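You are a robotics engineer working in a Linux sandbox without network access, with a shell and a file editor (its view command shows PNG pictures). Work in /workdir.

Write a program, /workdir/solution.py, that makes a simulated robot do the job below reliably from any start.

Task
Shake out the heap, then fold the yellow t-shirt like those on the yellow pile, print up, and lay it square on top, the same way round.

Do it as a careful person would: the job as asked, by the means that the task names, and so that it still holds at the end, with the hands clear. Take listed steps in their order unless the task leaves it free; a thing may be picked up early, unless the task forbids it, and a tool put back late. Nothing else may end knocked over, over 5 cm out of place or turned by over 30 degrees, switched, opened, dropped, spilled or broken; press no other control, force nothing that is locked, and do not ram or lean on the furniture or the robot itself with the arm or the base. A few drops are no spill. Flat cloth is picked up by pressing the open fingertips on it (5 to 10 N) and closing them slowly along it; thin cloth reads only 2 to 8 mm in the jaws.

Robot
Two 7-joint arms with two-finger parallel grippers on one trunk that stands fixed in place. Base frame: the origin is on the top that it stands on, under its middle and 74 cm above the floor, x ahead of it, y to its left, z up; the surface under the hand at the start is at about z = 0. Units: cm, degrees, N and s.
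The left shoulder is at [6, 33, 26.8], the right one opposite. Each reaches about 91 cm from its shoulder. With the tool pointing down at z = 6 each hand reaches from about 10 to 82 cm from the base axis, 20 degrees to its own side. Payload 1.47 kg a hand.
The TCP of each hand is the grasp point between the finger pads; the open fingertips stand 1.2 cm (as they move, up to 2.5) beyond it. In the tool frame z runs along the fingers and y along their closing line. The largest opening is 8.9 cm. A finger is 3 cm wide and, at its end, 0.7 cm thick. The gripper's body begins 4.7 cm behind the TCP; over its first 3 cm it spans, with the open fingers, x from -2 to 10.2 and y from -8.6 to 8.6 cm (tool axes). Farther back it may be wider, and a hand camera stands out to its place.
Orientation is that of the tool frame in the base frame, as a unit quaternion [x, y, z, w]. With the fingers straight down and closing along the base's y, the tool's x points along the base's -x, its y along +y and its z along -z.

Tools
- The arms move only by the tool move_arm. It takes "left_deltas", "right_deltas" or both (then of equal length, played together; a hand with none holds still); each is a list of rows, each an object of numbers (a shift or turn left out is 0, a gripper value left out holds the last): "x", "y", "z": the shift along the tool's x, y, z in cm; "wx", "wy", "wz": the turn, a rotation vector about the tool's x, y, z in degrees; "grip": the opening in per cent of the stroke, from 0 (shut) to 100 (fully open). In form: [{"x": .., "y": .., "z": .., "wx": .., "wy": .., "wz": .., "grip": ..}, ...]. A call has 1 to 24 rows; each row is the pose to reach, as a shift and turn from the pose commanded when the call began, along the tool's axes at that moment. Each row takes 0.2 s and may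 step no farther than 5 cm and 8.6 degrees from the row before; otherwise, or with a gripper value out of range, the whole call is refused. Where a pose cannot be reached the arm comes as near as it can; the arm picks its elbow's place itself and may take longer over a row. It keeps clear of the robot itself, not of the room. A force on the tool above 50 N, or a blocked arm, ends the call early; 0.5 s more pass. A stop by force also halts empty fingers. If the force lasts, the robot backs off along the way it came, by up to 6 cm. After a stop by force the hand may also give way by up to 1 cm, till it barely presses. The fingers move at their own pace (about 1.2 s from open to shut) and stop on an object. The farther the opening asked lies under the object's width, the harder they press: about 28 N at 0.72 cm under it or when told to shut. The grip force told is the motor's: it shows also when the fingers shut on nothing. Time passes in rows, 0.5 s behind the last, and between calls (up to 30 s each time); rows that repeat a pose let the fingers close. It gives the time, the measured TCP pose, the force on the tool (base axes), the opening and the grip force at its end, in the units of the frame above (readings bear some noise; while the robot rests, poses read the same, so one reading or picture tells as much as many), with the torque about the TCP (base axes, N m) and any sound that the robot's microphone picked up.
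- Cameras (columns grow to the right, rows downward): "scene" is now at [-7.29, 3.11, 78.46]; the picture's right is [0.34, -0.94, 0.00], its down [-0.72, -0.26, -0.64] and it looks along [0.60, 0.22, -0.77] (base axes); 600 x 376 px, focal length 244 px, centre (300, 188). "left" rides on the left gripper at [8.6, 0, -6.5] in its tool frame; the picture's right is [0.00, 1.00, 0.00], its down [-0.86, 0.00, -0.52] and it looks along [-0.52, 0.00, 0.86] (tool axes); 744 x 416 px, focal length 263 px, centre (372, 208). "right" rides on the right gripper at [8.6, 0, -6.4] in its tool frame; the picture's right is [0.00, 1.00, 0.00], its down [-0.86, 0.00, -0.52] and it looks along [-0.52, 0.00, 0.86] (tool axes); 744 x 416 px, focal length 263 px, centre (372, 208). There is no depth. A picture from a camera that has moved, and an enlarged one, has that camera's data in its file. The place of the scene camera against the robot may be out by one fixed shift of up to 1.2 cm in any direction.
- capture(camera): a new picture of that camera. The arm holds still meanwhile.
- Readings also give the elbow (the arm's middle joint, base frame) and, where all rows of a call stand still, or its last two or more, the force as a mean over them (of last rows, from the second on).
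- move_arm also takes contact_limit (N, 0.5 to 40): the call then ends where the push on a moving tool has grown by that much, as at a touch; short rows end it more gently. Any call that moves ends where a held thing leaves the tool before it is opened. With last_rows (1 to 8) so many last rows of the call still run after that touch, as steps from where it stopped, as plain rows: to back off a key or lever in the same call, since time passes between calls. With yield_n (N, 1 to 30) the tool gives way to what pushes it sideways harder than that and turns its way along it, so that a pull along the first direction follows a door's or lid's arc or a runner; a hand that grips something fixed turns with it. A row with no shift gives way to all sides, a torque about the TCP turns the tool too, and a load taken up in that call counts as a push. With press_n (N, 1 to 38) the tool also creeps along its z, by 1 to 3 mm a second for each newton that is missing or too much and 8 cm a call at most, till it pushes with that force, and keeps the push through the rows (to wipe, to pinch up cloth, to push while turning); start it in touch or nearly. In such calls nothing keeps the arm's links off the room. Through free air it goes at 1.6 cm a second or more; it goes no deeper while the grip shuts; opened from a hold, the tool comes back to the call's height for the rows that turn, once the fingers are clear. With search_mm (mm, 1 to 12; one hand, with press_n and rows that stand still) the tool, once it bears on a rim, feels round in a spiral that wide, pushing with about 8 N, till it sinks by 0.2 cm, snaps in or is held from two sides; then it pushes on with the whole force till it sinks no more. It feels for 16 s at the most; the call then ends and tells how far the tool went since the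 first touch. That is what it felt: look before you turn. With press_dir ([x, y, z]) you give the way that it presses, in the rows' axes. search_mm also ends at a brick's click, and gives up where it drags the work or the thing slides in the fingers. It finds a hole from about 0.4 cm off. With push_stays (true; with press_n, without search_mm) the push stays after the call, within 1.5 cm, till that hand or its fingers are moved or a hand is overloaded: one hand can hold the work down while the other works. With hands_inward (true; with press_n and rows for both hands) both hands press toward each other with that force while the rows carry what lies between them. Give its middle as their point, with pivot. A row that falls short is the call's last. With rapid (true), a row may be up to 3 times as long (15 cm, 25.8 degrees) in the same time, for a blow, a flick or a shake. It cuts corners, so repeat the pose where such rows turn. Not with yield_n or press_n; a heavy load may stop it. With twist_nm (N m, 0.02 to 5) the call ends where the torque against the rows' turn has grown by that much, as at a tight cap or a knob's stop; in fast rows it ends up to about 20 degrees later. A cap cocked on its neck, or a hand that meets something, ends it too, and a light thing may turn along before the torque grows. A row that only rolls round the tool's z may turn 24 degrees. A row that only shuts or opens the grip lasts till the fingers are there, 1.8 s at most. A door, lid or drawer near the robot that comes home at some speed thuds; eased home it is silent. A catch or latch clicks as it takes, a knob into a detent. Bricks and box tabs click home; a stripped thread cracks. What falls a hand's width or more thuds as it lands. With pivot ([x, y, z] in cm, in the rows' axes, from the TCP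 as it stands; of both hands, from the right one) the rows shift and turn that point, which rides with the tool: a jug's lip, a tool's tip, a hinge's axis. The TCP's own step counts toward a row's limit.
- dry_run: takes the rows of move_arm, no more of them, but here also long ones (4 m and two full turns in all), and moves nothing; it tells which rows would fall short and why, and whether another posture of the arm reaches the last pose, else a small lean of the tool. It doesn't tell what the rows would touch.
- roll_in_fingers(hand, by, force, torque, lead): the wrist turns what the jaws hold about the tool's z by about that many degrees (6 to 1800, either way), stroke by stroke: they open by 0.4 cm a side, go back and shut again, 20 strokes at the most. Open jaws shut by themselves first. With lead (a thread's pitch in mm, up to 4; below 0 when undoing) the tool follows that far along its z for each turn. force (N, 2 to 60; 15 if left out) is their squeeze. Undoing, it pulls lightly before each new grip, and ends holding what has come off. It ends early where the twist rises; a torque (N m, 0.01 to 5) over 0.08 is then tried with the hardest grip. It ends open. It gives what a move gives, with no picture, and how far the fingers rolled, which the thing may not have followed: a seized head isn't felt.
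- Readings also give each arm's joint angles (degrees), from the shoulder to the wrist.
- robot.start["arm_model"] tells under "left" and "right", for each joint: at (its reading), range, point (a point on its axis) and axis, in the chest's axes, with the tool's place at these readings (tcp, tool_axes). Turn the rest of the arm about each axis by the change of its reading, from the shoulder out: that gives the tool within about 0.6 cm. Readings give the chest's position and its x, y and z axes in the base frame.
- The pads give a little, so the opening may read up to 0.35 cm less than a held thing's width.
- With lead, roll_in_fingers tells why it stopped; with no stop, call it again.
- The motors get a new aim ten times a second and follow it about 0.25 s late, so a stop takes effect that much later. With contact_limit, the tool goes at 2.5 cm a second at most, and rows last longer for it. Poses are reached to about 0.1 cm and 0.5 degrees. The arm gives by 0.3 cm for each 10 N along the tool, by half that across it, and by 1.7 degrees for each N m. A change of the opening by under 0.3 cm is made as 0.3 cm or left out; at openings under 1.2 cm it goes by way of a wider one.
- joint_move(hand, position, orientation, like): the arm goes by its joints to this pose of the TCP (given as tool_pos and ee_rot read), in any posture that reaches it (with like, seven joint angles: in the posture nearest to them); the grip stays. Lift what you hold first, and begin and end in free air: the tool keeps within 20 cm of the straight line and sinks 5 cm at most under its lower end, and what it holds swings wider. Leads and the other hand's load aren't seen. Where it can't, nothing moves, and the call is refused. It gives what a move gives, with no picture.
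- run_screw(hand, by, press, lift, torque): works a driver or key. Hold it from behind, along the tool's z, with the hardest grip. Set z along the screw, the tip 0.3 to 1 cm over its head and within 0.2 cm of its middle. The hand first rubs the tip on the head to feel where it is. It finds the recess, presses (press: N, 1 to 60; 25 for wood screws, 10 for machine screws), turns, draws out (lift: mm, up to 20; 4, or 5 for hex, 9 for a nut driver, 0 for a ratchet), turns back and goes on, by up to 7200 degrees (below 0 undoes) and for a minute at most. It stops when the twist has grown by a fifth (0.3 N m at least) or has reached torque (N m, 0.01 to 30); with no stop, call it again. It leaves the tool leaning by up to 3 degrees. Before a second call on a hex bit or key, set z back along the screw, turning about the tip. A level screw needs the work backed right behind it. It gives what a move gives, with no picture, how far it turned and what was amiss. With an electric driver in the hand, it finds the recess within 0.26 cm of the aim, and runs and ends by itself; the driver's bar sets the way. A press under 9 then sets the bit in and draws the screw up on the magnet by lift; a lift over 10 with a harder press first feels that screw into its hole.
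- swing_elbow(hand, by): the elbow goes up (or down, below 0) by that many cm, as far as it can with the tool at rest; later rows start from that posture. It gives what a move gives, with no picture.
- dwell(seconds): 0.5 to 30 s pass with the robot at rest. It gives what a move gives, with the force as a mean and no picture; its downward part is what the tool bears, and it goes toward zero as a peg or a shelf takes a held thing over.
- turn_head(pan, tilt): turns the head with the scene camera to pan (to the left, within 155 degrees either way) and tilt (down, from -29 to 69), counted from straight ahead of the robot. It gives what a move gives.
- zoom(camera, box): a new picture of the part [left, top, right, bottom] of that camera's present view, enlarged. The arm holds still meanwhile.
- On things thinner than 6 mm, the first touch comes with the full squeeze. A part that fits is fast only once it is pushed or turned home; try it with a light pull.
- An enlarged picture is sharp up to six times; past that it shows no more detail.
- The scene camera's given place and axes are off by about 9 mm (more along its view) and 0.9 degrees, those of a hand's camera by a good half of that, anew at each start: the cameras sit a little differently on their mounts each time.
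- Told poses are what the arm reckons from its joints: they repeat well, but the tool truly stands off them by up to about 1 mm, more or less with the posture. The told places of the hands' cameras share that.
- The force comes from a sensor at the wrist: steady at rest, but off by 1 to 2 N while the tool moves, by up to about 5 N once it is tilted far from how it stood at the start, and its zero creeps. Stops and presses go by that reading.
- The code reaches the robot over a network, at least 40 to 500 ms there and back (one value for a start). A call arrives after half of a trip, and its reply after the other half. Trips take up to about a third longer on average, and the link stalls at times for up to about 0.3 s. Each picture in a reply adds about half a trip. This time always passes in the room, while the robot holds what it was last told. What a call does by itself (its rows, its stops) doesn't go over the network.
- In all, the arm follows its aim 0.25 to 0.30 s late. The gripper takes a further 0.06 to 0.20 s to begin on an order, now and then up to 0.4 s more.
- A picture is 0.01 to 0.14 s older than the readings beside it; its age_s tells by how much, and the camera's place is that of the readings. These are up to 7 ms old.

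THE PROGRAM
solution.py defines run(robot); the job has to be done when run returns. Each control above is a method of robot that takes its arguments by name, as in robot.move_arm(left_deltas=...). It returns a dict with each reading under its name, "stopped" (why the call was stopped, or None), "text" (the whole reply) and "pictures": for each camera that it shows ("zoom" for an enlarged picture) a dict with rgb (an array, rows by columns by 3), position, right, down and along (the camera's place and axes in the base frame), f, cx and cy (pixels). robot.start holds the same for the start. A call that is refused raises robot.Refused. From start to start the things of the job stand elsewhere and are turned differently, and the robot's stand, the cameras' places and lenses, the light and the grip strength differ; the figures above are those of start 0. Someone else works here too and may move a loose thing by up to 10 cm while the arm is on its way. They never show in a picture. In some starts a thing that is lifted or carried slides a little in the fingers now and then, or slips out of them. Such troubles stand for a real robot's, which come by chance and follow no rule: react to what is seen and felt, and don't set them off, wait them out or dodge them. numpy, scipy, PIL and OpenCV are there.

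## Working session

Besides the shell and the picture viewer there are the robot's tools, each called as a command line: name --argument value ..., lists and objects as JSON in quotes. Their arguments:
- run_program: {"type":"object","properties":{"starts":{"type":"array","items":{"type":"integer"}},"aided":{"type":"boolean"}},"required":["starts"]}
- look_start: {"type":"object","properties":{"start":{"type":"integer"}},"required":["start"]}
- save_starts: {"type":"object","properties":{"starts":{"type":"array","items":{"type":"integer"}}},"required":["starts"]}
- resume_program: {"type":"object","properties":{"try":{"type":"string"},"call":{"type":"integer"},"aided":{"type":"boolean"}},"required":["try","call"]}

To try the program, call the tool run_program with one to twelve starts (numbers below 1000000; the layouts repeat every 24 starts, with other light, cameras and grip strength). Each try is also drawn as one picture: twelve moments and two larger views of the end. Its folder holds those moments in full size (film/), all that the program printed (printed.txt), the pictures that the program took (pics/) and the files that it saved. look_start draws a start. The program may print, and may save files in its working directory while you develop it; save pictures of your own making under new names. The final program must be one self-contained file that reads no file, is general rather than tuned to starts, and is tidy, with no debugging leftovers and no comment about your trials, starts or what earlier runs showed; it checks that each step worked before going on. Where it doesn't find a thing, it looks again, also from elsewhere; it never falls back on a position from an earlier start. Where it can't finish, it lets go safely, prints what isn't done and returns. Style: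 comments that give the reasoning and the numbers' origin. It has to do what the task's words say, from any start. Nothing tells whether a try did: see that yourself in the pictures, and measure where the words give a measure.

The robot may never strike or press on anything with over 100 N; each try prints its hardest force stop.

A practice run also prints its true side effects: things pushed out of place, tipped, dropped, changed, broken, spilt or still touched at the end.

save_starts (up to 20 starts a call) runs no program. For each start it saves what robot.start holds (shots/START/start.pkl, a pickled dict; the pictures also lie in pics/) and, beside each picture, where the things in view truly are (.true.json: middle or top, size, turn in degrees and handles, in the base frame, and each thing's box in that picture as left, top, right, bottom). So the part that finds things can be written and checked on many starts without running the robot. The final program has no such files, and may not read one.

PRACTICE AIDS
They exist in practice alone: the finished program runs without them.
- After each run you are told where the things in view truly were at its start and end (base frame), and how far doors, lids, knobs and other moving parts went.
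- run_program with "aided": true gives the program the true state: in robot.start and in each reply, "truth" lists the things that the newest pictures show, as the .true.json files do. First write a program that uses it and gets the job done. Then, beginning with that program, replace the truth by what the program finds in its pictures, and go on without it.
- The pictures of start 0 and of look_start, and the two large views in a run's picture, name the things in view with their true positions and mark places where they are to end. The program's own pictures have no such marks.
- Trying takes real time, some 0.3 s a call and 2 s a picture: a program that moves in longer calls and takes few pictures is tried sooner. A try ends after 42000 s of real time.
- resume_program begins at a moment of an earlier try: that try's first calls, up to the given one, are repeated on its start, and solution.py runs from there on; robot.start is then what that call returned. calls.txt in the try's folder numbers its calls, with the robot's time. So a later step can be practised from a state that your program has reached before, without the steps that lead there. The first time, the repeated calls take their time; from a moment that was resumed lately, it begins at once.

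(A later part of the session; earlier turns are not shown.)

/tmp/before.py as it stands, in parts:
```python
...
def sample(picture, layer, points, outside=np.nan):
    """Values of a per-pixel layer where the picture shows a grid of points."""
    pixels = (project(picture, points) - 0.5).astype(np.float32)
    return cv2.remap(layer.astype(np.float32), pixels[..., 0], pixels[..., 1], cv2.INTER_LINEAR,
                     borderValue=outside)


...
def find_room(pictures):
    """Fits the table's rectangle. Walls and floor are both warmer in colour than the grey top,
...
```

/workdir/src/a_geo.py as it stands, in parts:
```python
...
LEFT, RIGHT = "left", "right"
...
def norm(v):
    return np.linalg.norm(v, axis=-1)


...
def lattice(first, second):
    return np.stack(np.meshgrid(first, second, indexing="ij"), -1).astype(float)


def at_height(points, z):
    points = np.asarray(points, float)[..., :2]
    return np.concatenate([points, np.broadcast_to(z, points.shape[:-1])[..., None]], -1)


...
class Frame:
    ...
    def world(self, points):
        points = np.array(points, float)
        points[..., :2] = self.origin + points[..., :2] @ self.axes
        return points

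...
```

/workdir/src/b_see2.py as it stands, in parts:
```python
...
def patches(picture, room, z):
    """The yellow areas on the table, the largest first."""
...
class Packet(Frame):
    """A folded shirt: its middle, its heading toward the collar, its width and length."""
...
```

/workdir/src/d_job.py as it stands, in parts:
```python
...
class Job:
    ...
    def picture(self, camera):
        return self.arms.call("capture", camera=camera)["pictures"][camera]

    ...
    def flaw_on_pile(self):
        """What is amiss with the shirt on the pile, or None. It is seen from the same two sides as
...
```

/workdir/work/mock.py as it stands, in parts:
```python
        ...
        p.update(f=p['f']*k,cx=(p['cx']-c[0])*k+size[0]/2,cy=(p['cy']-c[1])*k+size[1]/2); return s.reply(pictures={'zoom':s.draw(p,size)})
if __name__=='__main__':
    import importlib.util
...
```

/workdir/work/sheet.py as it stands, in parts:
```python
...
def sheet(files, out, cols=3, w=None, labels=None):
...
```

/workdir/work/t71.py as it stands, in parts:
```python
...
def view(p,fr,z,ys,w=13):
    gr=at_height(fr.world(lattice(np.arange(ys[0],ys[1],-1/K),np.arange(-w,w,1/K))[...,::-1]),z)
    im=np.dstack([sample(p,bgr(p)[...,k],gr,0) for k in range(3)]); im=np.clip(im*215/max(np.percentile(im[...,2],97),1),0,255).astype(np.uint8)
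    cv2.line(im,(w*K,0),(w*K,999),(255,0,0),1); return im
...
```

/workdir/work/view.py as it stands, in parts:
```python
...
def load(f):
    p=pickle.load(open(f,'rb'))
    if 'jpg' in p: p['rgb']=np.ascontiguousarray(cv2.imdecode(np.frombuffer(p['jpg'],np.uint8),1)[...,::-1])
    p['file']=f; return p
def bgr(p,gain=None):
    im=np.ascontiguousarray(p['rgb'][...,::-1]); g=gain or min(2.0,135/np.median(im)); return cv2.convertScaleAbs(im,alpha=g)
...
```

run_program --starts '[97,98,102,103,105,106,107,109,110,112,117,119]' --aided false

```text
start 97: the program ran to its end; ended at 639 s after 338 calls; force stops 0; side effects: none; picture: runs/019_start97/film.png
truly, at the start (base frame, cm): yellow t-shirt middle [43.6, -3.6, 2.2], its own corners (two of the hem, then the upper outer ends) [[38.2, -2.4, 0.3], [44.3, -3.4, 0.2], [42.5, -10.5, 0.1], [47.1, 8.2, 0.2]], the middle of its top edge [49.4, -3.6, 0.2], 22% lying open
truly, at the end (base frame, cm): yellow t-shirt middle [-31.1, -38.7, 5.6], its own corners (two of the hem, then the upper outer ends) [[-26.7, -45.3, 5.4], [-28.3, -46.7, 4.5], [-24.7, -44.4, 5.5], [-32.5, -45.8, 6.0]], the middle of its top edge [-27.7, -48.8, 4.3], 25% lying open
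truly, parts that move: window sash turns from 0 (shut) to 80 (open) degrees: 0 at the start, 0 to 0 on the way, 0 at the end
32 s: shaking out
144 s: shaking out
257 s: sleeves
291 s: sleeves
328 s: shaking out
399 s: hem
425 s: hem
452 s: sleeves
479 s: hem
502 s: side
521 s: side
549 s: across
580 s: carry
602 s: pile
Done: the shirt is folded and lies on the pile.

start 98: the program ran to its end; ended at 522 s after 231 calls; force stops 0; side effects: none; picture: runs/019_start98/film.png
truly, at the start (base frame, cm): yellow t-shirt middle [51.6, 27.2, 2.2], its own corners (two of the hem, then the upper outer ends) [[46.1, 26.7, 0.3], [52.2, 27.6, 0.2], [52.6, 20.2, 0.1], [51.4, 39.5, 0.2]], the middle of its top edge [57.1, 28.9, 0.2], 22% lying open
truly, at the end (base frame, cm): yellow t-shirt middle [27.5, -49.4, 5.6], its own corners (two of the hem, then the upper outer ends) [[35.3, -47.0, 5.1], [36.2, -45.9, 5.5], [32.3, -43.0, 5.3], [33.1, -54.3, 6.6]], the middle of its top edge [38.0, -46.7, 4.3], 24% lying open; folded yellow t-shirt middle [28.6, -50.0, 3.1], turned -74.0 degrees; folded yellow t-shirt middle [29.6, -49.9, 1.0], turned -75.0 degrees
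26 s: shaking out
123 s: diagonal
162 s: sleeves
195 s: sleeves
227 s: hem
259 s: hem
294 s: sleeves
325 s: hem
356 s: side
378 s: side
418 s: across
446 s: carry
470 s: pile
Done: the shirt is folded and lies on the pile.

start 102: the program ran to its end; ended at 661 s after 348 calls; force stops 2, the hardest at 52 N; side effects: none; picture: runs/019_start102/film.png
truly, at the start (base frame, cm): yellow t-shirt middle [46.5, 0.1, 2.2], its own corners (two of the hem, then the upper outer ends) [[41.6, 2.8, 0.3], [47.2, 0.1, 0.2], [43.5, -6.2, 0.1], [53.1, 10.5, 0.2]], the middle of its top edge [52.1, -1.5, 0.2], 22% lying open
truly, at the end (base frame, cm): yellow t-shirt middle [-30.0, -42.1, 5.5], its own corners (two of the hem, then the upper outer ends) [[-22.8, -49.1, 4.5], [-25.2, -48.2, 5.0], [-31.9, -48.8, 6.9], [-28.7, -47.2, 5.1]], the middle of its top edge [-21.8, -50.6, 4.1], 26% lying open
truly, parts that move: window sash turns from 0 (shut) to 80 (open) degrees: 0 at the start, 0 to 0 on the way, 0 at the end
30 s: shaking out
Trying again, as a move was stopped: stopped in row 4 (left hand): the held thing left the tool; the commanded pose is now the measured one
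51 s: shaking out
134 s: diagonal
176 s: sleeves
208 s: hem
236 s: hem
261 s: sleeves
287 s: side
305 s: side
337 s: across
Trying again, as a move was stopped: stopped in row 4 (left hand): the force on the tool passed its limit at 52 N (the readings are from after the stop) (hand on the other arm); the commanded pose is now the measured one
372 s: across
Trying again, as a move was stopped: stopped in row 3 (right hand): the force on the tool passed its limit at 51 N (the readings are from after the stop) (hand on the other arm); the commanded pose is now the measured one
406 s: shaking out
456 s: sleeves
494 s: hem
523 s: side
541 s: side
572 s: across
596 s: carry
619 s: pile
Done: the shirt is folded and lies on the pile.

start 103: the program ran to its end; ended at 895 s after 467 calls; force stops 0; side effects: none; picture: runs/019_start103/film.png
truly, at the start (base frame, cm): yellow t-shirt middle [47.3, 28.1, 2.2], its own corners (two of the hem, then the upper outer ends) [[41.7, 27.8, 0.3], [47.9, 28.5, 0.2], [48.1, 21.1, 0.1], [47.4, 40.4, 0.2]], the middle of its top edge [52.8, 29.7, 0.2], 22% lying open
truly, at the end (base frame, cm): yellow t-shirt middle [23.7, -53.0, 5.4], its own corners (two of the hem, then the upper outer ends) [[29.0, -53.1, 5.1], [27.4, -53.7, 4.8], [30.2, -55.9, 5.4], [29.6, -54.7, 4.3]], the middle of its top edge [35.6, -51.4, 1.9], 29% lying open; folded yellow t-shirt middle [23.0, -53.0, 3.1], turned -94.0 degrees; folded yellow t-shirt middle [23.7, -53.8, 1.0], turned -95.0 degrees; pink cloth middle [54.7, -51.2, 1.5], its own corners [[47.7, -47.3, 0.1], [44.2, -53.0, 1.0], [63.9, -53.7, 0.1], [61.3, -41.3, 0.1]], 30% lying open
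22 s: shaking out
103 s: sleeves
133 s: shaking out
189 s: hem
218 s: hem
243 s: sleeves
267 s: hem
Trying again, as a move was stopped: stopped in row 10 (left hand): the held thing left the tool; the commanded pose is now the measured one
306 s: shaking out
389 s: sleeves
415 s: diagonal
447 s: shaking out
468 s: shaking out
551 s: sleeves
590 s: hem
629 s: sleeves
656 s: hem
694 s: sleeves
723 s: hem
764 s: side
782 s: side
810 s: across
832 s: carry
855 s: pile
Not done: the shirt does not lie neatly on the pile: its collar is out of place.

start 105: the program ran to its end; ended at 375 s after 185 calls; force stops 0; side effects: none; picture: runs/019_start105/film.png
truly, at the start (base frame, cm): yellow t-shirt middle [48.8, 0.5, 2.2], its own corners (two of the hem, then the upper outer ends) [[43.2, 0.2, 0.3], [49.4, 0.9, 0.2], [49.6, -6.5, 0.1], [48.9, 12.8, 0.2]], the middle of its top edge [54.4, 2.1, 0.2], 22% lying open
truly, at the end (base frame, cm): yellow t-shirt middle [-24.4, -36.2, 5.6], its own corners (two of the hem, then the upper outer ends) [[-18.8, -40.7, 5.0], [-19.7, -41.9, 4.8], [-16.5, -38.3, 5.7], [-23.9, -42.4, 6.1]], the middle of its top edge [-16.3, -44.7, 4.3], 26% lying open
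truly, parts that move: window sash turns from 0 (shut) to 80 (open) degrees: 0 at the start, 0 to 0 on the way, 0 at the end
32 s: shaking out
117 s: sleeves
157 s: hem
192 s: side
214 s: side
249 s: across
291 s: carry
319 s: pile
Done: the shirt is folded and lies on the pile.

start 106: the program ran to its end; ended at 514 s after 252 calls; force stops 0; side effects: none; picture: runs/019_start106/film.png
truly, at the start (base frame, cm): yellow t-shirt middle [46.3, -3.6, 2.2], its own corners (two of the hem, then the upper outer ends) [[41.5, -0.8, 0.3], [47.0, -3.6, 0.2], [43.0, -9.8, 0.1], [53.3, 6.5, 0.2]], the middle of its top edge [51.8, -5.4, 0.2], 22% lying open
truly, at the end (base frame, cm): yellow t-shirt middle [-20.2, -39.7, 5.6], its own corners (two of the hem, then the upper outer ends) [[-16.7, -43.9, 4.4], [-18.5, -45.2, 4.3], [-20.1, -47.7, 6.3], [-16.2, -47.5, 5.2]], the middle of its top edge [-13.6, -50.2, 3.8], 28% lying open
truly, parts that move: window sash turns from 0 (shut) to 80 (open) degrees: 0 at the start, 0 to 0 on the way, 0 at the end
32 s: shaking out
156 s: sleeves
198 s: shaking out
284 s: sleeves
316 s: hem
345 s: side
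368 s: side
403 s: across
438 s: carry
467 s: pile
Done: the shirt is folded and lies on the pile.

start 107: the program ran to its end; ended at 384 s after 204 calls; force stops 0; side effects: none; picture: runs/019_start107/film.png
truly, at the start (base frame, cm): yellow t-shirt middle [52.1, 34.9, 2.2], its own corners (two of the hem, then the upper outer ends) [[47.4, 31.9, 0.3], [52.4, 35.5, 0.2], [56.2, 29.2, 0.1], [46.1, 45.7, 0.2]], the middle of its top edge [56.2, 39.0, 0.2], 22% lying open
truly, at the end (base frame, cm): yellow t-shirt middle [31.1, -49.2, 5.6], its own corners (two of the hem, then the upper outer ends) [[36.8, -47.9, 4.4], [35.8, -50.3, 5.0], [37.0, -55.3, 6.5], [38.2, -51.3, 5.3]], the middle of its top edge [43.6, -47.8, 3.2], 29% lying open; folded yellow t-shirt middle [31.5, -49.2, 3.1], turned -88.0 degrees; folded yellow t-shirt middle [32.4, -49.6, 1.0], turned -90.0 degrees
22 s: shaking out
97 s: sleeves
138 s: hem
166 s: hem
194 s: sleeves
219 s: hem
251 s: side
270 s: side
301 s: across
328 s: carry
349 s: pile
Done: the shirt is folded and lies on the pile.

start 109: the program ran to its end; ended at 287 s after 145 calls; force stops 0; side effects: none; picture: runs/019_start109/film.png
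truly, at the start (base frame, cm): yellow t-shirt middle [37.4, 29.2, 2.2], its own corners (two of the hem, then the upper outer ends) [[33.6, 25.2, 0.3], [37.6, 29.9, 0.2], [42.8, 24.7, 0.1], [29.1, 38.3, 0.2]], the middle of its top edge [40.4, 34.2, 0.2], 22% lying open
truly, at the end (base frame, cm): yellow t-shirt middle [18.5, -55.0, 5.5], its own corners (two of the hem, then the upper outer ends) [[26.7, -56.4, 5.1], [27.8, -57.6, 4.9], [25.8, -50.4, 5.8], [21.4, -61.4, 5.5]], the middle of its top edge [29.5, -57.4, 4.5], 25% lying open; folded yellow t-shirt middle [19.0, -55.3, 3.1], turned -100.0 degrees; pink cloth middle [44.7, -51.2, 1.5], its own corners [[37.7, -47.3, 0.1], [34.2, -53.0, 1.0], [53.9, -53.7, 0.1], [51.3, -41.3, 0.1]], 30% lying open; folded yellow t-shirt middle [19.6, -56.5, 1.0], turned -101.0 degrees
24 s: shaking out
115 s: hem
146 s: side
168 s: side
196 s: across
222 s: carry
248 s: pile
Done: the shirt is folded and lies on the pile.

start 110: the program ran to its end; ended at 426 s after 194 calls; force stops 0; side effects: none; picture: runs/019_start110/film.png
truly, at the start (base frame, cm): yellow t-shirt middle [47.9, 12.3, 2.2], its own corners (two of the hem, then the upper outer ends) [[42.9, 15.0, 0.3], [48.6, 12.4, 0.2], [44.9, 6.0, 0.1], [54.3, 22.8, 0.2]], the middle of its top edge [53.4, 10.8, 0.2], 22% lying open
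truly, at the end (base frame, cm): yellow t-shirt middle [-23.6, -34.4, 5.5], its own corners (two of the hem, then the upper outer ends) [[-18.7, -39.1, 5.3], [-17.0, -39.8, 5.4], [-16.4, -37.2, 5.1], [-24.0, -41.5, 5.7]], the middle of its top edge [-15.3, -42.1, 4.3], 26% lying open
truly, parts that move: window sash turns from 0 (shut) to 80 (open) degrees: 0 at the start, 0 to 0 on the way, 0 at the end
32 s: shaking out
156 s: sleeves
206 s: hem
240 s: side
264 s: side
314 s: across
346 s: carry
376 s: pile
Done: the shirt is folded and lies on the pile.

start 112: the program ran to its end; ended at 426 s after 213 calls; force stops 0; side effects: none; picture: runs/019_start112/film.png
truly, at the start (base frame, cm): yellow t-shirt middle [38.4, 22.8, 2.2], its own corners (two of the hem, then the upper outer ends) [[34.7, 18.7, 0.3], [38.5, 23.5, 0.2], [43.9, 18.5, 0.1], [29.7, 31.6, 0.2]], the middle of its top edge [41.2, 27.9, 0.2], 22% lying open
truly, at the end (base frame, cm): yellow t-shirt middle [12.0, -57.0, 5.4], its own corners (two of the hem, then the upper outer ends) [[22.0, -55.9, 4.5], [20.4, -58.1, 5.1], [18.5, -54.6, 5.1], [16.0, -62.2, 6.4]], the middle of its top edge [23.1, -55.9, 4.4], 27% lying open; pink cloth middle [44.7, -51.2, 1.5], its own corners [[37.7, -47.3, 0.1], [34.2, -53.0, 1.0], [53.9, -53.7, 0.1], [51.3, -41.3, 0.1]], 30% lying open; folded yellow t-shirt middle [12.6, -56.8, 3.1], turned -94.0 degrees; folded yellow t-shirt middle [13.3, -57.6, 1.0], turned -95.0 degrees
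27 s: shaking out
100 s: sleeves
149 s: sleeves
182 s: hem
215 s: sleeves
251 s: hem
281 s: side
299 s: side
328 s: across
361 s: carry
384 s: pile
Done: the shirt is folded and lies on the pile.

start 117: the program ran to its end; ended at 830 s after 466 calls; force stops 0; side effects: none; picture: runs/019_start117/film.png
truly, at the start (base frame, cm): yellow t-shirt middle [44.4, -4.1, 2.2], its own corners (two of the hem, then the upper outer ends) [[38.9, -3.2, 0.3], [45.1, -3.8, 0.2], [43.8, -11.0, 0.1], [47.0, 8.0, 0.2]], the middle of its top edge [50.2, -3.6, 0.2], 22% lying open
truly, at the end (base frame, cm): yellow t-shirt middle [-26.4, -45.3, 5.5], its own corners (two of the hem, then the upper outer ends) [[-21.0, -50.7, 4.9], [-20.3, -50.4, 5.7], [-25.4, -49.7, 7.1], [-23.1, -49.7, 5.3]], the middle of its top edge [-19.0, -54.1, 4.4], 26% lying open
truly, parts that move: window sash turns from 0 (shut) to 80 (open) degrees: 0 at the start, 0 to 0 on the way, 0 at the end
27 s: shaking out
125 s: shaking out
168 s: hem
205 s: hem
241 s: hem
269 s: shaking out
315 s: sleeves
338 s: hem
360 s: side
378 s: side
409 s: across
434 s: carry
458 s: pile
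Trying again, as the shirt does not lie neatly on the pile: its edges are off those of the pile
545 s: shaking out
624 s: sleeves
653 s: hem
676 s: side
699 s: side
729 s: across
760 s: carry
788 s: pile
Done: the shirt is folded and lies on the pile.

start 119: the program ran to its end; ended at 1108 s after 607 calls; force stops 2, the hardest at 74 N; side effects: none; picture: runs/019_start119/film.png
truly, at the start (base frame, cm): yellow t-shirt middle [37.8, 2.5, 2.2], its own corners (two of the hem, then the upper outer ends) [[32.6, 4.6, 0.3], [38.5, 2.6, 0.2], [35.4, -4.1, 0.1], [43.2, 13.5, 0.2]], the middle of its top edge [43.4, 1.5, 0.2], 22% lying open
truly, at the end (base frame, cm): yellow t-shirt middle [32.7, 0.6, 0.8], its own corners (two of the hem, then the upper outer ends) [[45.2, 17.7, 1.3], [20.9, 18.7, 1.1], [15.7, -12.6, 0.5], [44.2, -13.2, 1.7]], the middle of its top edge [33.4, -15.8, 0.2], 78% lying open
truly, parts that move: window sash turns from 0 (shut) to 80 (open) degrees: 0 at the start, 0 to 0 on the way, 0 at the end
28 s: shaking out
Trying again, as the cloth is not where it was seen
60 s: shaking out
132 s: sleeves
159 s: side
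184 s: side
213 s: across
Trying again, as a move was stopped: stopped in row 3 (right hand): the force on the tool passed its limit at 50 N (the readings are from after the stop) (hand on the other arm); the commanded pose is now the measured one
242 s: shaking out
Trying again, as a move was stopped: stopped in row 12 (right hand): the force on the tool passed its limit at 74 N (the readings are from after the stop); the commanded pose is now the measured one
314 s: shaking out
358 s: hem
388 s: sleeves
Trying again, as there is no room for the arms there
388 s: hem
431 s: sleeves
459 s: side
490 s: side
Trying again, as the left arm fell short
524 s: sleeves
558 s: shaking out
634 s: hem
659 s: sleeves
Trying again, as there is no room for the arms there
659 s: sleeves
Trying again, as there is no room for the arms there
659 s: diagonal
697 s: sleeves
722 s: side
742 s: side
770 s: across
Trying again, as a move was stopped: stopped (right hand): the arm was blocked; the commanded pose is now the measured one
799 s: across
Trying again, as there is no room for the arms there
814 s: across
Trying again, as there is no room for the arms there
818 s: shaking out
897 s: sleeves
941 s: hem
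Trying again, as a move was stopped: stopped in row 8 (left hand): the held thing left the tool; the commanded pose is now the measured one
964 s: shaking out
1036 s: hem
1067 s: hem
Not done: the shirt is not folded and laid on the pile.
```

```bash
cd /workdir; md5sum solution.py old/r019/solution.py; ls runs | grep 019; ls runs/019_start119 runs/019_start119/film | head -40; ls runs/019_start119/pics | wc -l; head -20 runs/019_start119/calls.txt | cut -c1-200
```

```text
ee6619f12021e73c85b9a4268f72d240  solution.py
ee6619f12021e73c85b9a4268f72d240  old/r019/solution.py
019_start102
019_start103
019_start105
019_start106
019_start107
019_start109
019_start110
019_start112
019_start117
019_start119
019_start97
019_start98
runs/019_start119:
calls.txt
film
film.png
pics
printed.txt
solution.py

runs/019_start119/film:
00_0s.png
01_56s.png
02_148s.png
03_263s.png
04_388s.png
05_484s.png
06_634s.png
07_742s.png
08_818s.png
09_897s.png
10_1012s.png
11_1108s.png
328
1 2.9 s move_arm
2 2.9 s capture
3 3.0 s capture
4 5.5 s turn_head
5 5.6 s capture
6 7.4 s turn_head
7 7.4 s capture
8 9.2 s turn_head
9 9.3 s capture
10 12.3 s joint_move
11 15.0 s joint_move
12 15.1 s capture
13 25.8 s joint_move
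14 28.4 s joint_move
15 28.5 s capture
16 28.6 s zoom
17 30.4 s move_arm
18 30.4 s capture
19 32.8 s move_arm
20 32.9 s capture
```

```bash
cd /workdir; for s in 97 103; do ls runs/019_start$s/pics | tail -14 | tr '\n' ' '; echo; done; cat $(ls runs/019_start97/pics/*.json | tail -1); echo; cat work/t67.py; cat work/view.py | head -60
```

```text
326_right.json 326_right.png 333_left.json 333_left.png 334_right.json 334_right.png 346_right.json 346_right.png 348_right.json 348_right.png 372_right.json 372_right.png 374_right.json 374_right.png 
463_right.json 463_right.png 465_left.json 465_left.png 466_right.json 466_right.png 476_right.json 476_right.png 478_right.json 478_right.png 504_right.json 504_right.png 508_right.json 508_right.png 
{"position": [-29.31, -51.76, 46.24], "right": [-0.9867, -0.1628, 0.0007], "down": [-0.1391, 0.8454, 0.5158], "along": [-0.0845, 0.5087, -0.8567], "f": 262.9, "cx": 372.0, "cy": 208.0, "age_s": 0.037}
exec(open('/workdir/work/view.py').read()); exec(open('/workdir/src/d_job.py').read())
def near(p,room,z,c): return min(patches(p,room,z),key=lambda q:norm(q.centre-c)-q.area/30)
ims=[];K=7
for d in runs(int(sys.argv[1])):
    allf=sorted(glob.glob(d+'/p*flaw_on_pile*'))
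    if not allf: continue
    room=room_of(d); cs=re.findall(r'<< measure_pile (\[.*?\]) (\S+)',open(d+'/log.txt').read()); c=np.array(eval(cs[-1][0]))
    groups=[]
    for f in allf:
        n=int(re.search(r'/p(\d+)',f).group(1))
        if groups and n-groups[-1][-1][0]<3: groups[-1].append((n,f))
        else: groups.append([(n,f)])
    for gi,g in enumerate(groups):
        fs=[f for n,f in g]; ps=[load(f) for f in fs]
        bs=[load(f) for f in sorted(glob.glob(d+'/p*measure_pile*')) if f<fs[0]][-2:]
        j=Job.__new__(Job); j.pile_views=[Packet(near(b,room,4.1,c)) for b in bs]; j.pile=j.pile_views[0]; j.pile_hand=RIGHT
        it=iter(ps); j.look_down=lambda h,cc,z,H,t: near(next(it),room,z,c)
        loc={}
        def tr(fr,ev,arg):
            if fr.f_code.co_name=='flaw_on_pile':
                def l(fr,ev,arg):
                    if ev=='return': loc.update(fr.f_locals)
                    return l
                return l
        sys.settrace(tr); r=j.flaw_on_pile(); sys.settrace(None)
        if 'height' in loc: print(start_of(d),gi,f"{r} h{loc['height']:.1f} over {loc['overhangs'].round(1).tolist()} print {loc['aside']:.1f},{loc['ahead']:.1f} fill {len(loc['points'])/16/np.ptp(loc['points'],axis=0).prod():.2f} rip {np.round(loc['ripples'],3)} base {norm(loc['base']):.0f}")
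        else: print(start_of(d),gi,r)
        for p in ps:
            b=min(j.pile_views,key=lambda v:norm(v.patch.picture['position']-p['position']))
            gr=at_height(b.world(lattice(np.arange(16,-16,-1/K),np.arange(-15,15,1/K))[...,::-1]),6.1)
            im=np.dstack([sample(p,bgr(p)[...,k],gr,0) for k in range(3)]); im=np.clip(im*215/max(np.percentile(im[...,2],97),1),0,255).astype(np.uint8)
            cv2.rectangle(im,(int((15-9.45)*K),int((16-11.45)*K)),(int((15+9.45)*K),int((16+11.45)*K)),(255,0,0),1)
            cv2.putText(im,f'{start_of(d)}.{gi} {str(r)[:24]}',(1,12),0,0.45,(0,0,0),1); ims.append(im)
sheet(ims,'work/a.png',8,None,['']*len(ims))
import glob,pickle,re,sys,os
import numpy as np, cv2
sys.path.insert(0,'/workdir/work'); from sheet import *
exec(''.join(open('/workdir/src/'+f).read() for f in ('a_geo.py','b_see.py','b_see2.py','c_arm.py')))
def load(f):
    p=pickle.load(open(f,'rb'))
    if 'jpg' in p: p['rgb']=np.ascontiguousarray(cv2.imdecode(np.frombuffer(p['jpg'],np.uint8),1)[...,::-1])
    p['file']=f; return p
def bgr(p,gain=None):
    im=np.ascontiguousarray(p['rgb'][...,::-1]); g=gain or min(2.0,135/np.median(im)); return cv2.convertScaleAbs(im,alpha=g)
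def start_of(d): return int(re.search(r'start(\d+)',d).group(1))
def runs(r): return sorted(glob.glob(f'/workdir/runs/{r:03d}_*'),key=start_of)
def room_of(d):
    m=re.search(r'room (\S+) (\[.*?\]) (\[.*?\])',open(d+'/log.txt').read()); return Room(float(m.group(1)),eval(m.group(2)),eval(m.group(3)))
def dot(im,p,P,col=(0,0,255),r=3,z=0.3):
    P=np.array(P,float); P=P if len(P)==3 else np.r_[P,z]
    cv2.circle(im,tuple(project(p,P).astype(int)),r,col,-1)
def truth_dots(im,p):
    t=p['truth'].get('yellow t-shirt')
    if t:
        for i,c in enumerate(t[0]['own_corners']): dot(im,p,c,(0,0,255) if i<2 else (255,0,0))
        dot(im,p,t[0]['neck'],(0,255,0))
def presses(d):
    """(call, hand, pose, width, force, pose before, force before)"""
    L=[l for l in open(d+'/log.txt') if re.match(r'\[\d+ t=',l)]; out=[]
    pat=r'([LR]) \d+ (\[[^\]]*\]) w (\S+) F (\[[^\]]*\])'
    for a,b in zip(L,L[1:]):
        if 'press_n' in b:
            pre={m[0]:m for m in re.findall(pat,a)}; dt=float(re.search(r't=(\S+)',b).group(1))-float(re.search(r't=(\S+)',a).group(1))
            for m in re.findall(pat,b):
                if m[0] in pre: out.append((int(b[1:b.index(' ')]),{'L':'left','R':'right'}[m[0]],np.array(eval(m[1])),float(m[2]),eval(m[3]),eval(pre[m[0]][1]),eval(pre[m[0]][3]),dt))
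    return out
def plan_view(pa,sh=None,half=34,s=6,extra=()):
    cx,cy=pa.centre; im,_=topview(pa.picture,cx-half,cx+half,cy-half,cy+half,s,pa.z); im=cv2.convertScaleAbs(im,alpha=min(2.0,135/np.median(pa.picture['rgb'])))
    px=lambda P: np.stack([(cy+half-P[...,1])*s,(cx+half-P[...,0])*s],-1).astype(np.int32)
    if sh is not None: cv2.polylines(im,[px(sh.placed(PATTERN.outline))],True,(255,0,0),1)
    t=pa.picture.get('truth',{}); t=t.get('yellow t-shirt') if isinstance(t,dict) else None
    if t:
        for i,c in enumerate(t[0]['own_corners']+[t[0]['neck']]): cv2.circle(im,tuple(px(np.array(c[:2]))),3,[(0,0,255),(0,0,255),(255,0,255),(255,0,255),(0,255,0)][i],-1)
    for P in extra: cv2.circle(im,tuple(px(np.array(P[:2]))),5,(255,255,255),2)
    return im
```

View /workdir/runs/019_start119/film.png

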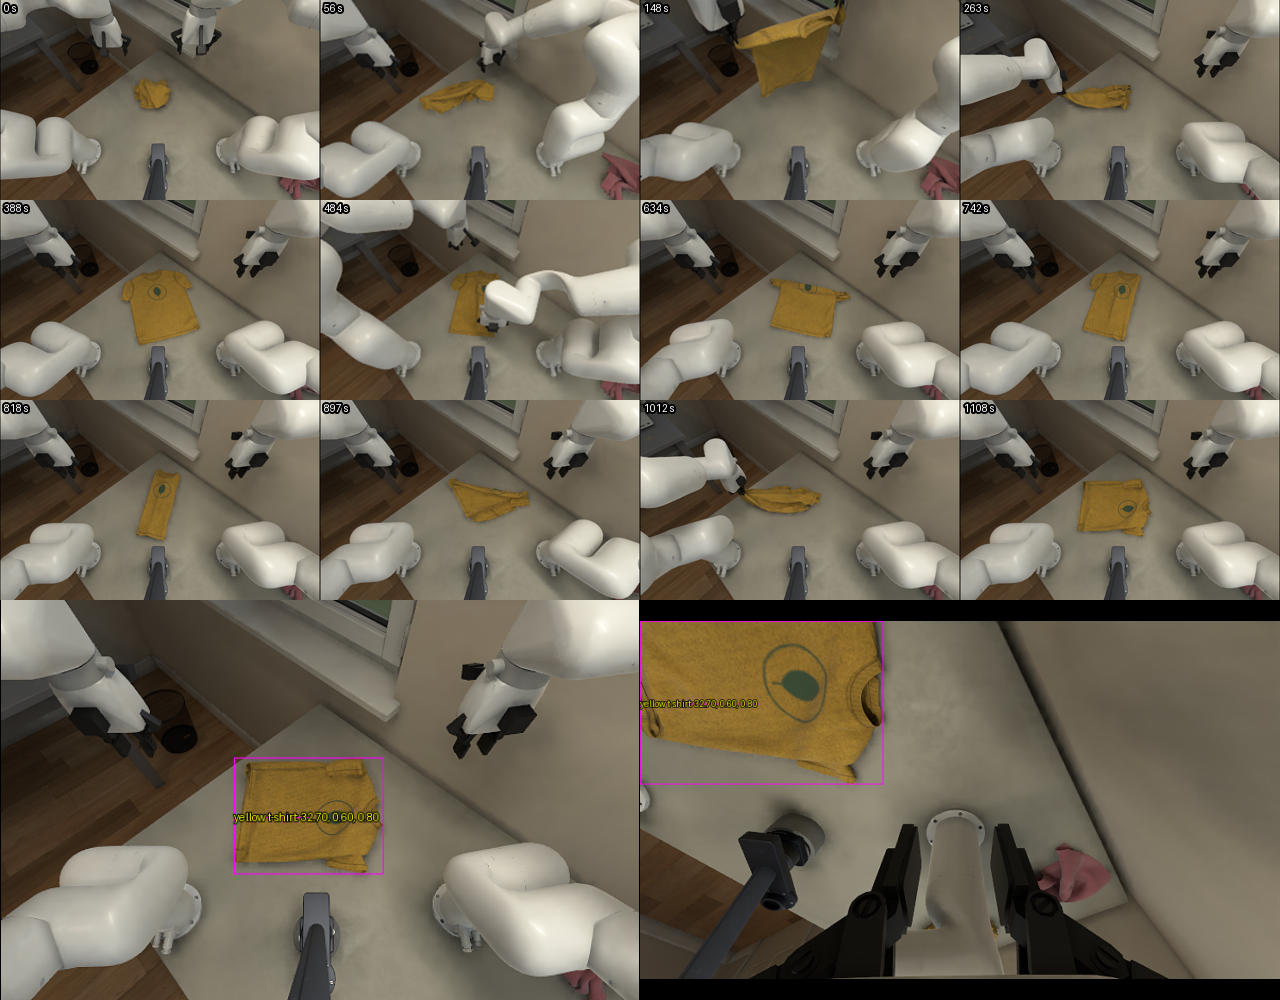

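```bash
cd /workdir; cat > work/t80.py <<'E'
exec(open('/workdir/work/view.py').read()); exec(open('/workdir/src/d_job.py').read())
import json
def ld(f):
    p={k:(np.array(v,float) if isinstance(v,list) else v) for k,v in json.load(open(f[:-4]+'.json')).items()}
    p['rgb']=np.ascontiguousarray(cv2.imread(f)[...,::-1]); p['file']=f; return p
def near(p,room,z,c): return min(patches(p,room,z),key=lambda q:norm(q.centre-c)-q.area/30)
END={97:(-31.1,-38.7),98:(27.5,-49.4),102:(-30,-42.1),103:(23.7,-53),105:(-24.4,-36.2),106:(-20.2,-39.7),107:(31.1,-49.2),109:(18.5,-55),110:(-23.6,-34.4),112:(12,-57),117:(-26.4,-45.3)}
if __name__=='__main__':
  ims=[];K=8
  for s,c in END.items():
    d=f'/workdir/runs/019_start{s}'; c=np.array(c,float)
    fs=sorted(glob.glob(d+'/pics/*.png'))
    room=find_room([ld(f) for f in fs if 'scene' in f][:4])
    rs=[]
    for f in fs:
        if 'right' in f:
            p=json.load(open(f[:-4]+'.json')); P=np.array(p['position'])
            if norm(P[:2]-c)<25 and P[2]>40: rs.append((f,P[2]))
    ps=[ld(f) for f,z in rs[-2:]]; bs=[ld(f) for f,z in rs if z<45][-2:]
    j=Job.__new__(Job); j.pile_views=[Packet(near(b,room,4.1,c)) for b in bs]; j.pile=j.pile_views[0]; j.pile_hand=RIGHT
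    it=iter(ps); j.look_down=lambda h,cc,z,H,t: near(next(it),room,z,c)
    loc={}
    def tr(fr,ev,arg):
        if fr.f_code.co_name=='flaw_on_pile':
            def l(fr,ev,arg):
                if ev=='return': loc.update(fr.f_locals)
                return l
            return l
    sys.settrace(tr); r=j.flaw_on_pile(); sys.settrace(None)
    print(s,[os.path.basename(p['file'])[:3] for p in bs+ps],f"{r} h{loc['height']:.1f} over {loc['overhangs'].round(1).tolist()} size {np.ptp(loc['points'],axis=0).round(1)} print {loc['aside']:.1f},{loc['ahead']:.1f} fill {len(loc['points'])/16/np.ptp(loc['points'],axis=0).prod():.2f} rip {np.round(loc['ripples'],3)}")
    for p in ps:
        b=min(j.pile_views,key=lambda v:norm(v.patch.picture['position']-p['position']))
        gr=at_height(b.world(lattice(np.arange(16,-16,-1/K),np.arange(-15,15,1/K))[...,::-1]),6.1)
        im=np.dstack([sample(p,bgr(p)[...,k],gr,0) for k in range(3)]); im=np.clip(im*215/max(np.percentile(im[...,2],97),1),0,255).astype(np.uint8)
        cv2.rectangle(im,(int((15-9.45)*K),int((16-11.45)*K)),(int((15+9.45)*K),int((16+11.45)*K)),(255,0,0),1)
        cv2.putText(im,f'{s} {str(r)[:24]}',(1,12),0,0.45,(0,0,0),1); ims.append(im)
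  sheet(ims,'work/a.png',6,None,['']*len(ims))
E
python3 work/t80.py
```

```text
97 ['323', '326', '372', '374'] None h8.1 over [[-0.4, -0.4], [-1.2, 0.1]] size [16.8 22. ] print 0.1,-3.5 fill 0.91 rip [0.046 0.067]
98 ['217', '219', '263', '266'] None h8.4 over [[0.1, -0.2], [-1.2, 0.1]] size [17.2 22.2] print 0.2,-4.1 fill 0.89 rip [0.054 0.035]
102 ['334', '337', '379', '382'] None h7.8 over [[-0.2, -0.4], [-0.4, 0.8]] size [17.8 22.8] print -1.9,-3.0 fill 0.88 rip [0.024 0.056]
103 ['460', '463', '504', '508'] its collar is out of place h7.8 over [[0.1, -0.7], [0.6, 1.3]] size [19. 23.] print -2.3,-0.2 fill 0.87 rip [0.054 0.039]
105 ['149', '154', '210', '213'] None h7.8 over [[-0.2, -0.7], [-0.9, 0.1]] size [17.2 21.8] print -1.4,-2.9 fill 0.90 rip [0.023 0.06 ]
106 ['228', '232', '281', '286'] None h8.2 over [[0.1, -0.4], [-0.2, 0.8]] size [18.2 22.8] print -0.4,-1.3 fill 0.88 rip [0.02  0.017]
107 ['187', '189', '233', '235'] None h8.0 over [[0.3, -0.2], [-0.9, 1.3]] size [17.8 23.5] print -1.2,-1.4 fill 0.89 rip [0.034 0.035]
109 ['121', '124', '170', '173'] None h7.8 over [[-0.4, -0.4], [-0.2, 0.1]] size [17.8 22. ] print -0.5,-3.6 fill 0.88 rip [0.029 0.022]
110 ['169', '175', '219', '225'] None h7.7 over [[-0.4, -0.2], [0.1, 0.1]] size [18.  22.2] print -0.3,-3.9 fill 0.90 rip [0.036 0.056]
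112 ['196', '199', '243', '246'] None h8.3 over [[0.1, 0.1], [1.1, 0.3]] size [19.5 22.8] print -0.1,-3.9 fill 0.86 rip [0.025 0.035]
117 ['449', '453', '500', '503'] None h8.6 over [[0.6, -0.4], [-0.9, 0.6]] size [18.  22.5] print -0.0,-3.2 fill 0.90 rip [0.029 0.026]
```

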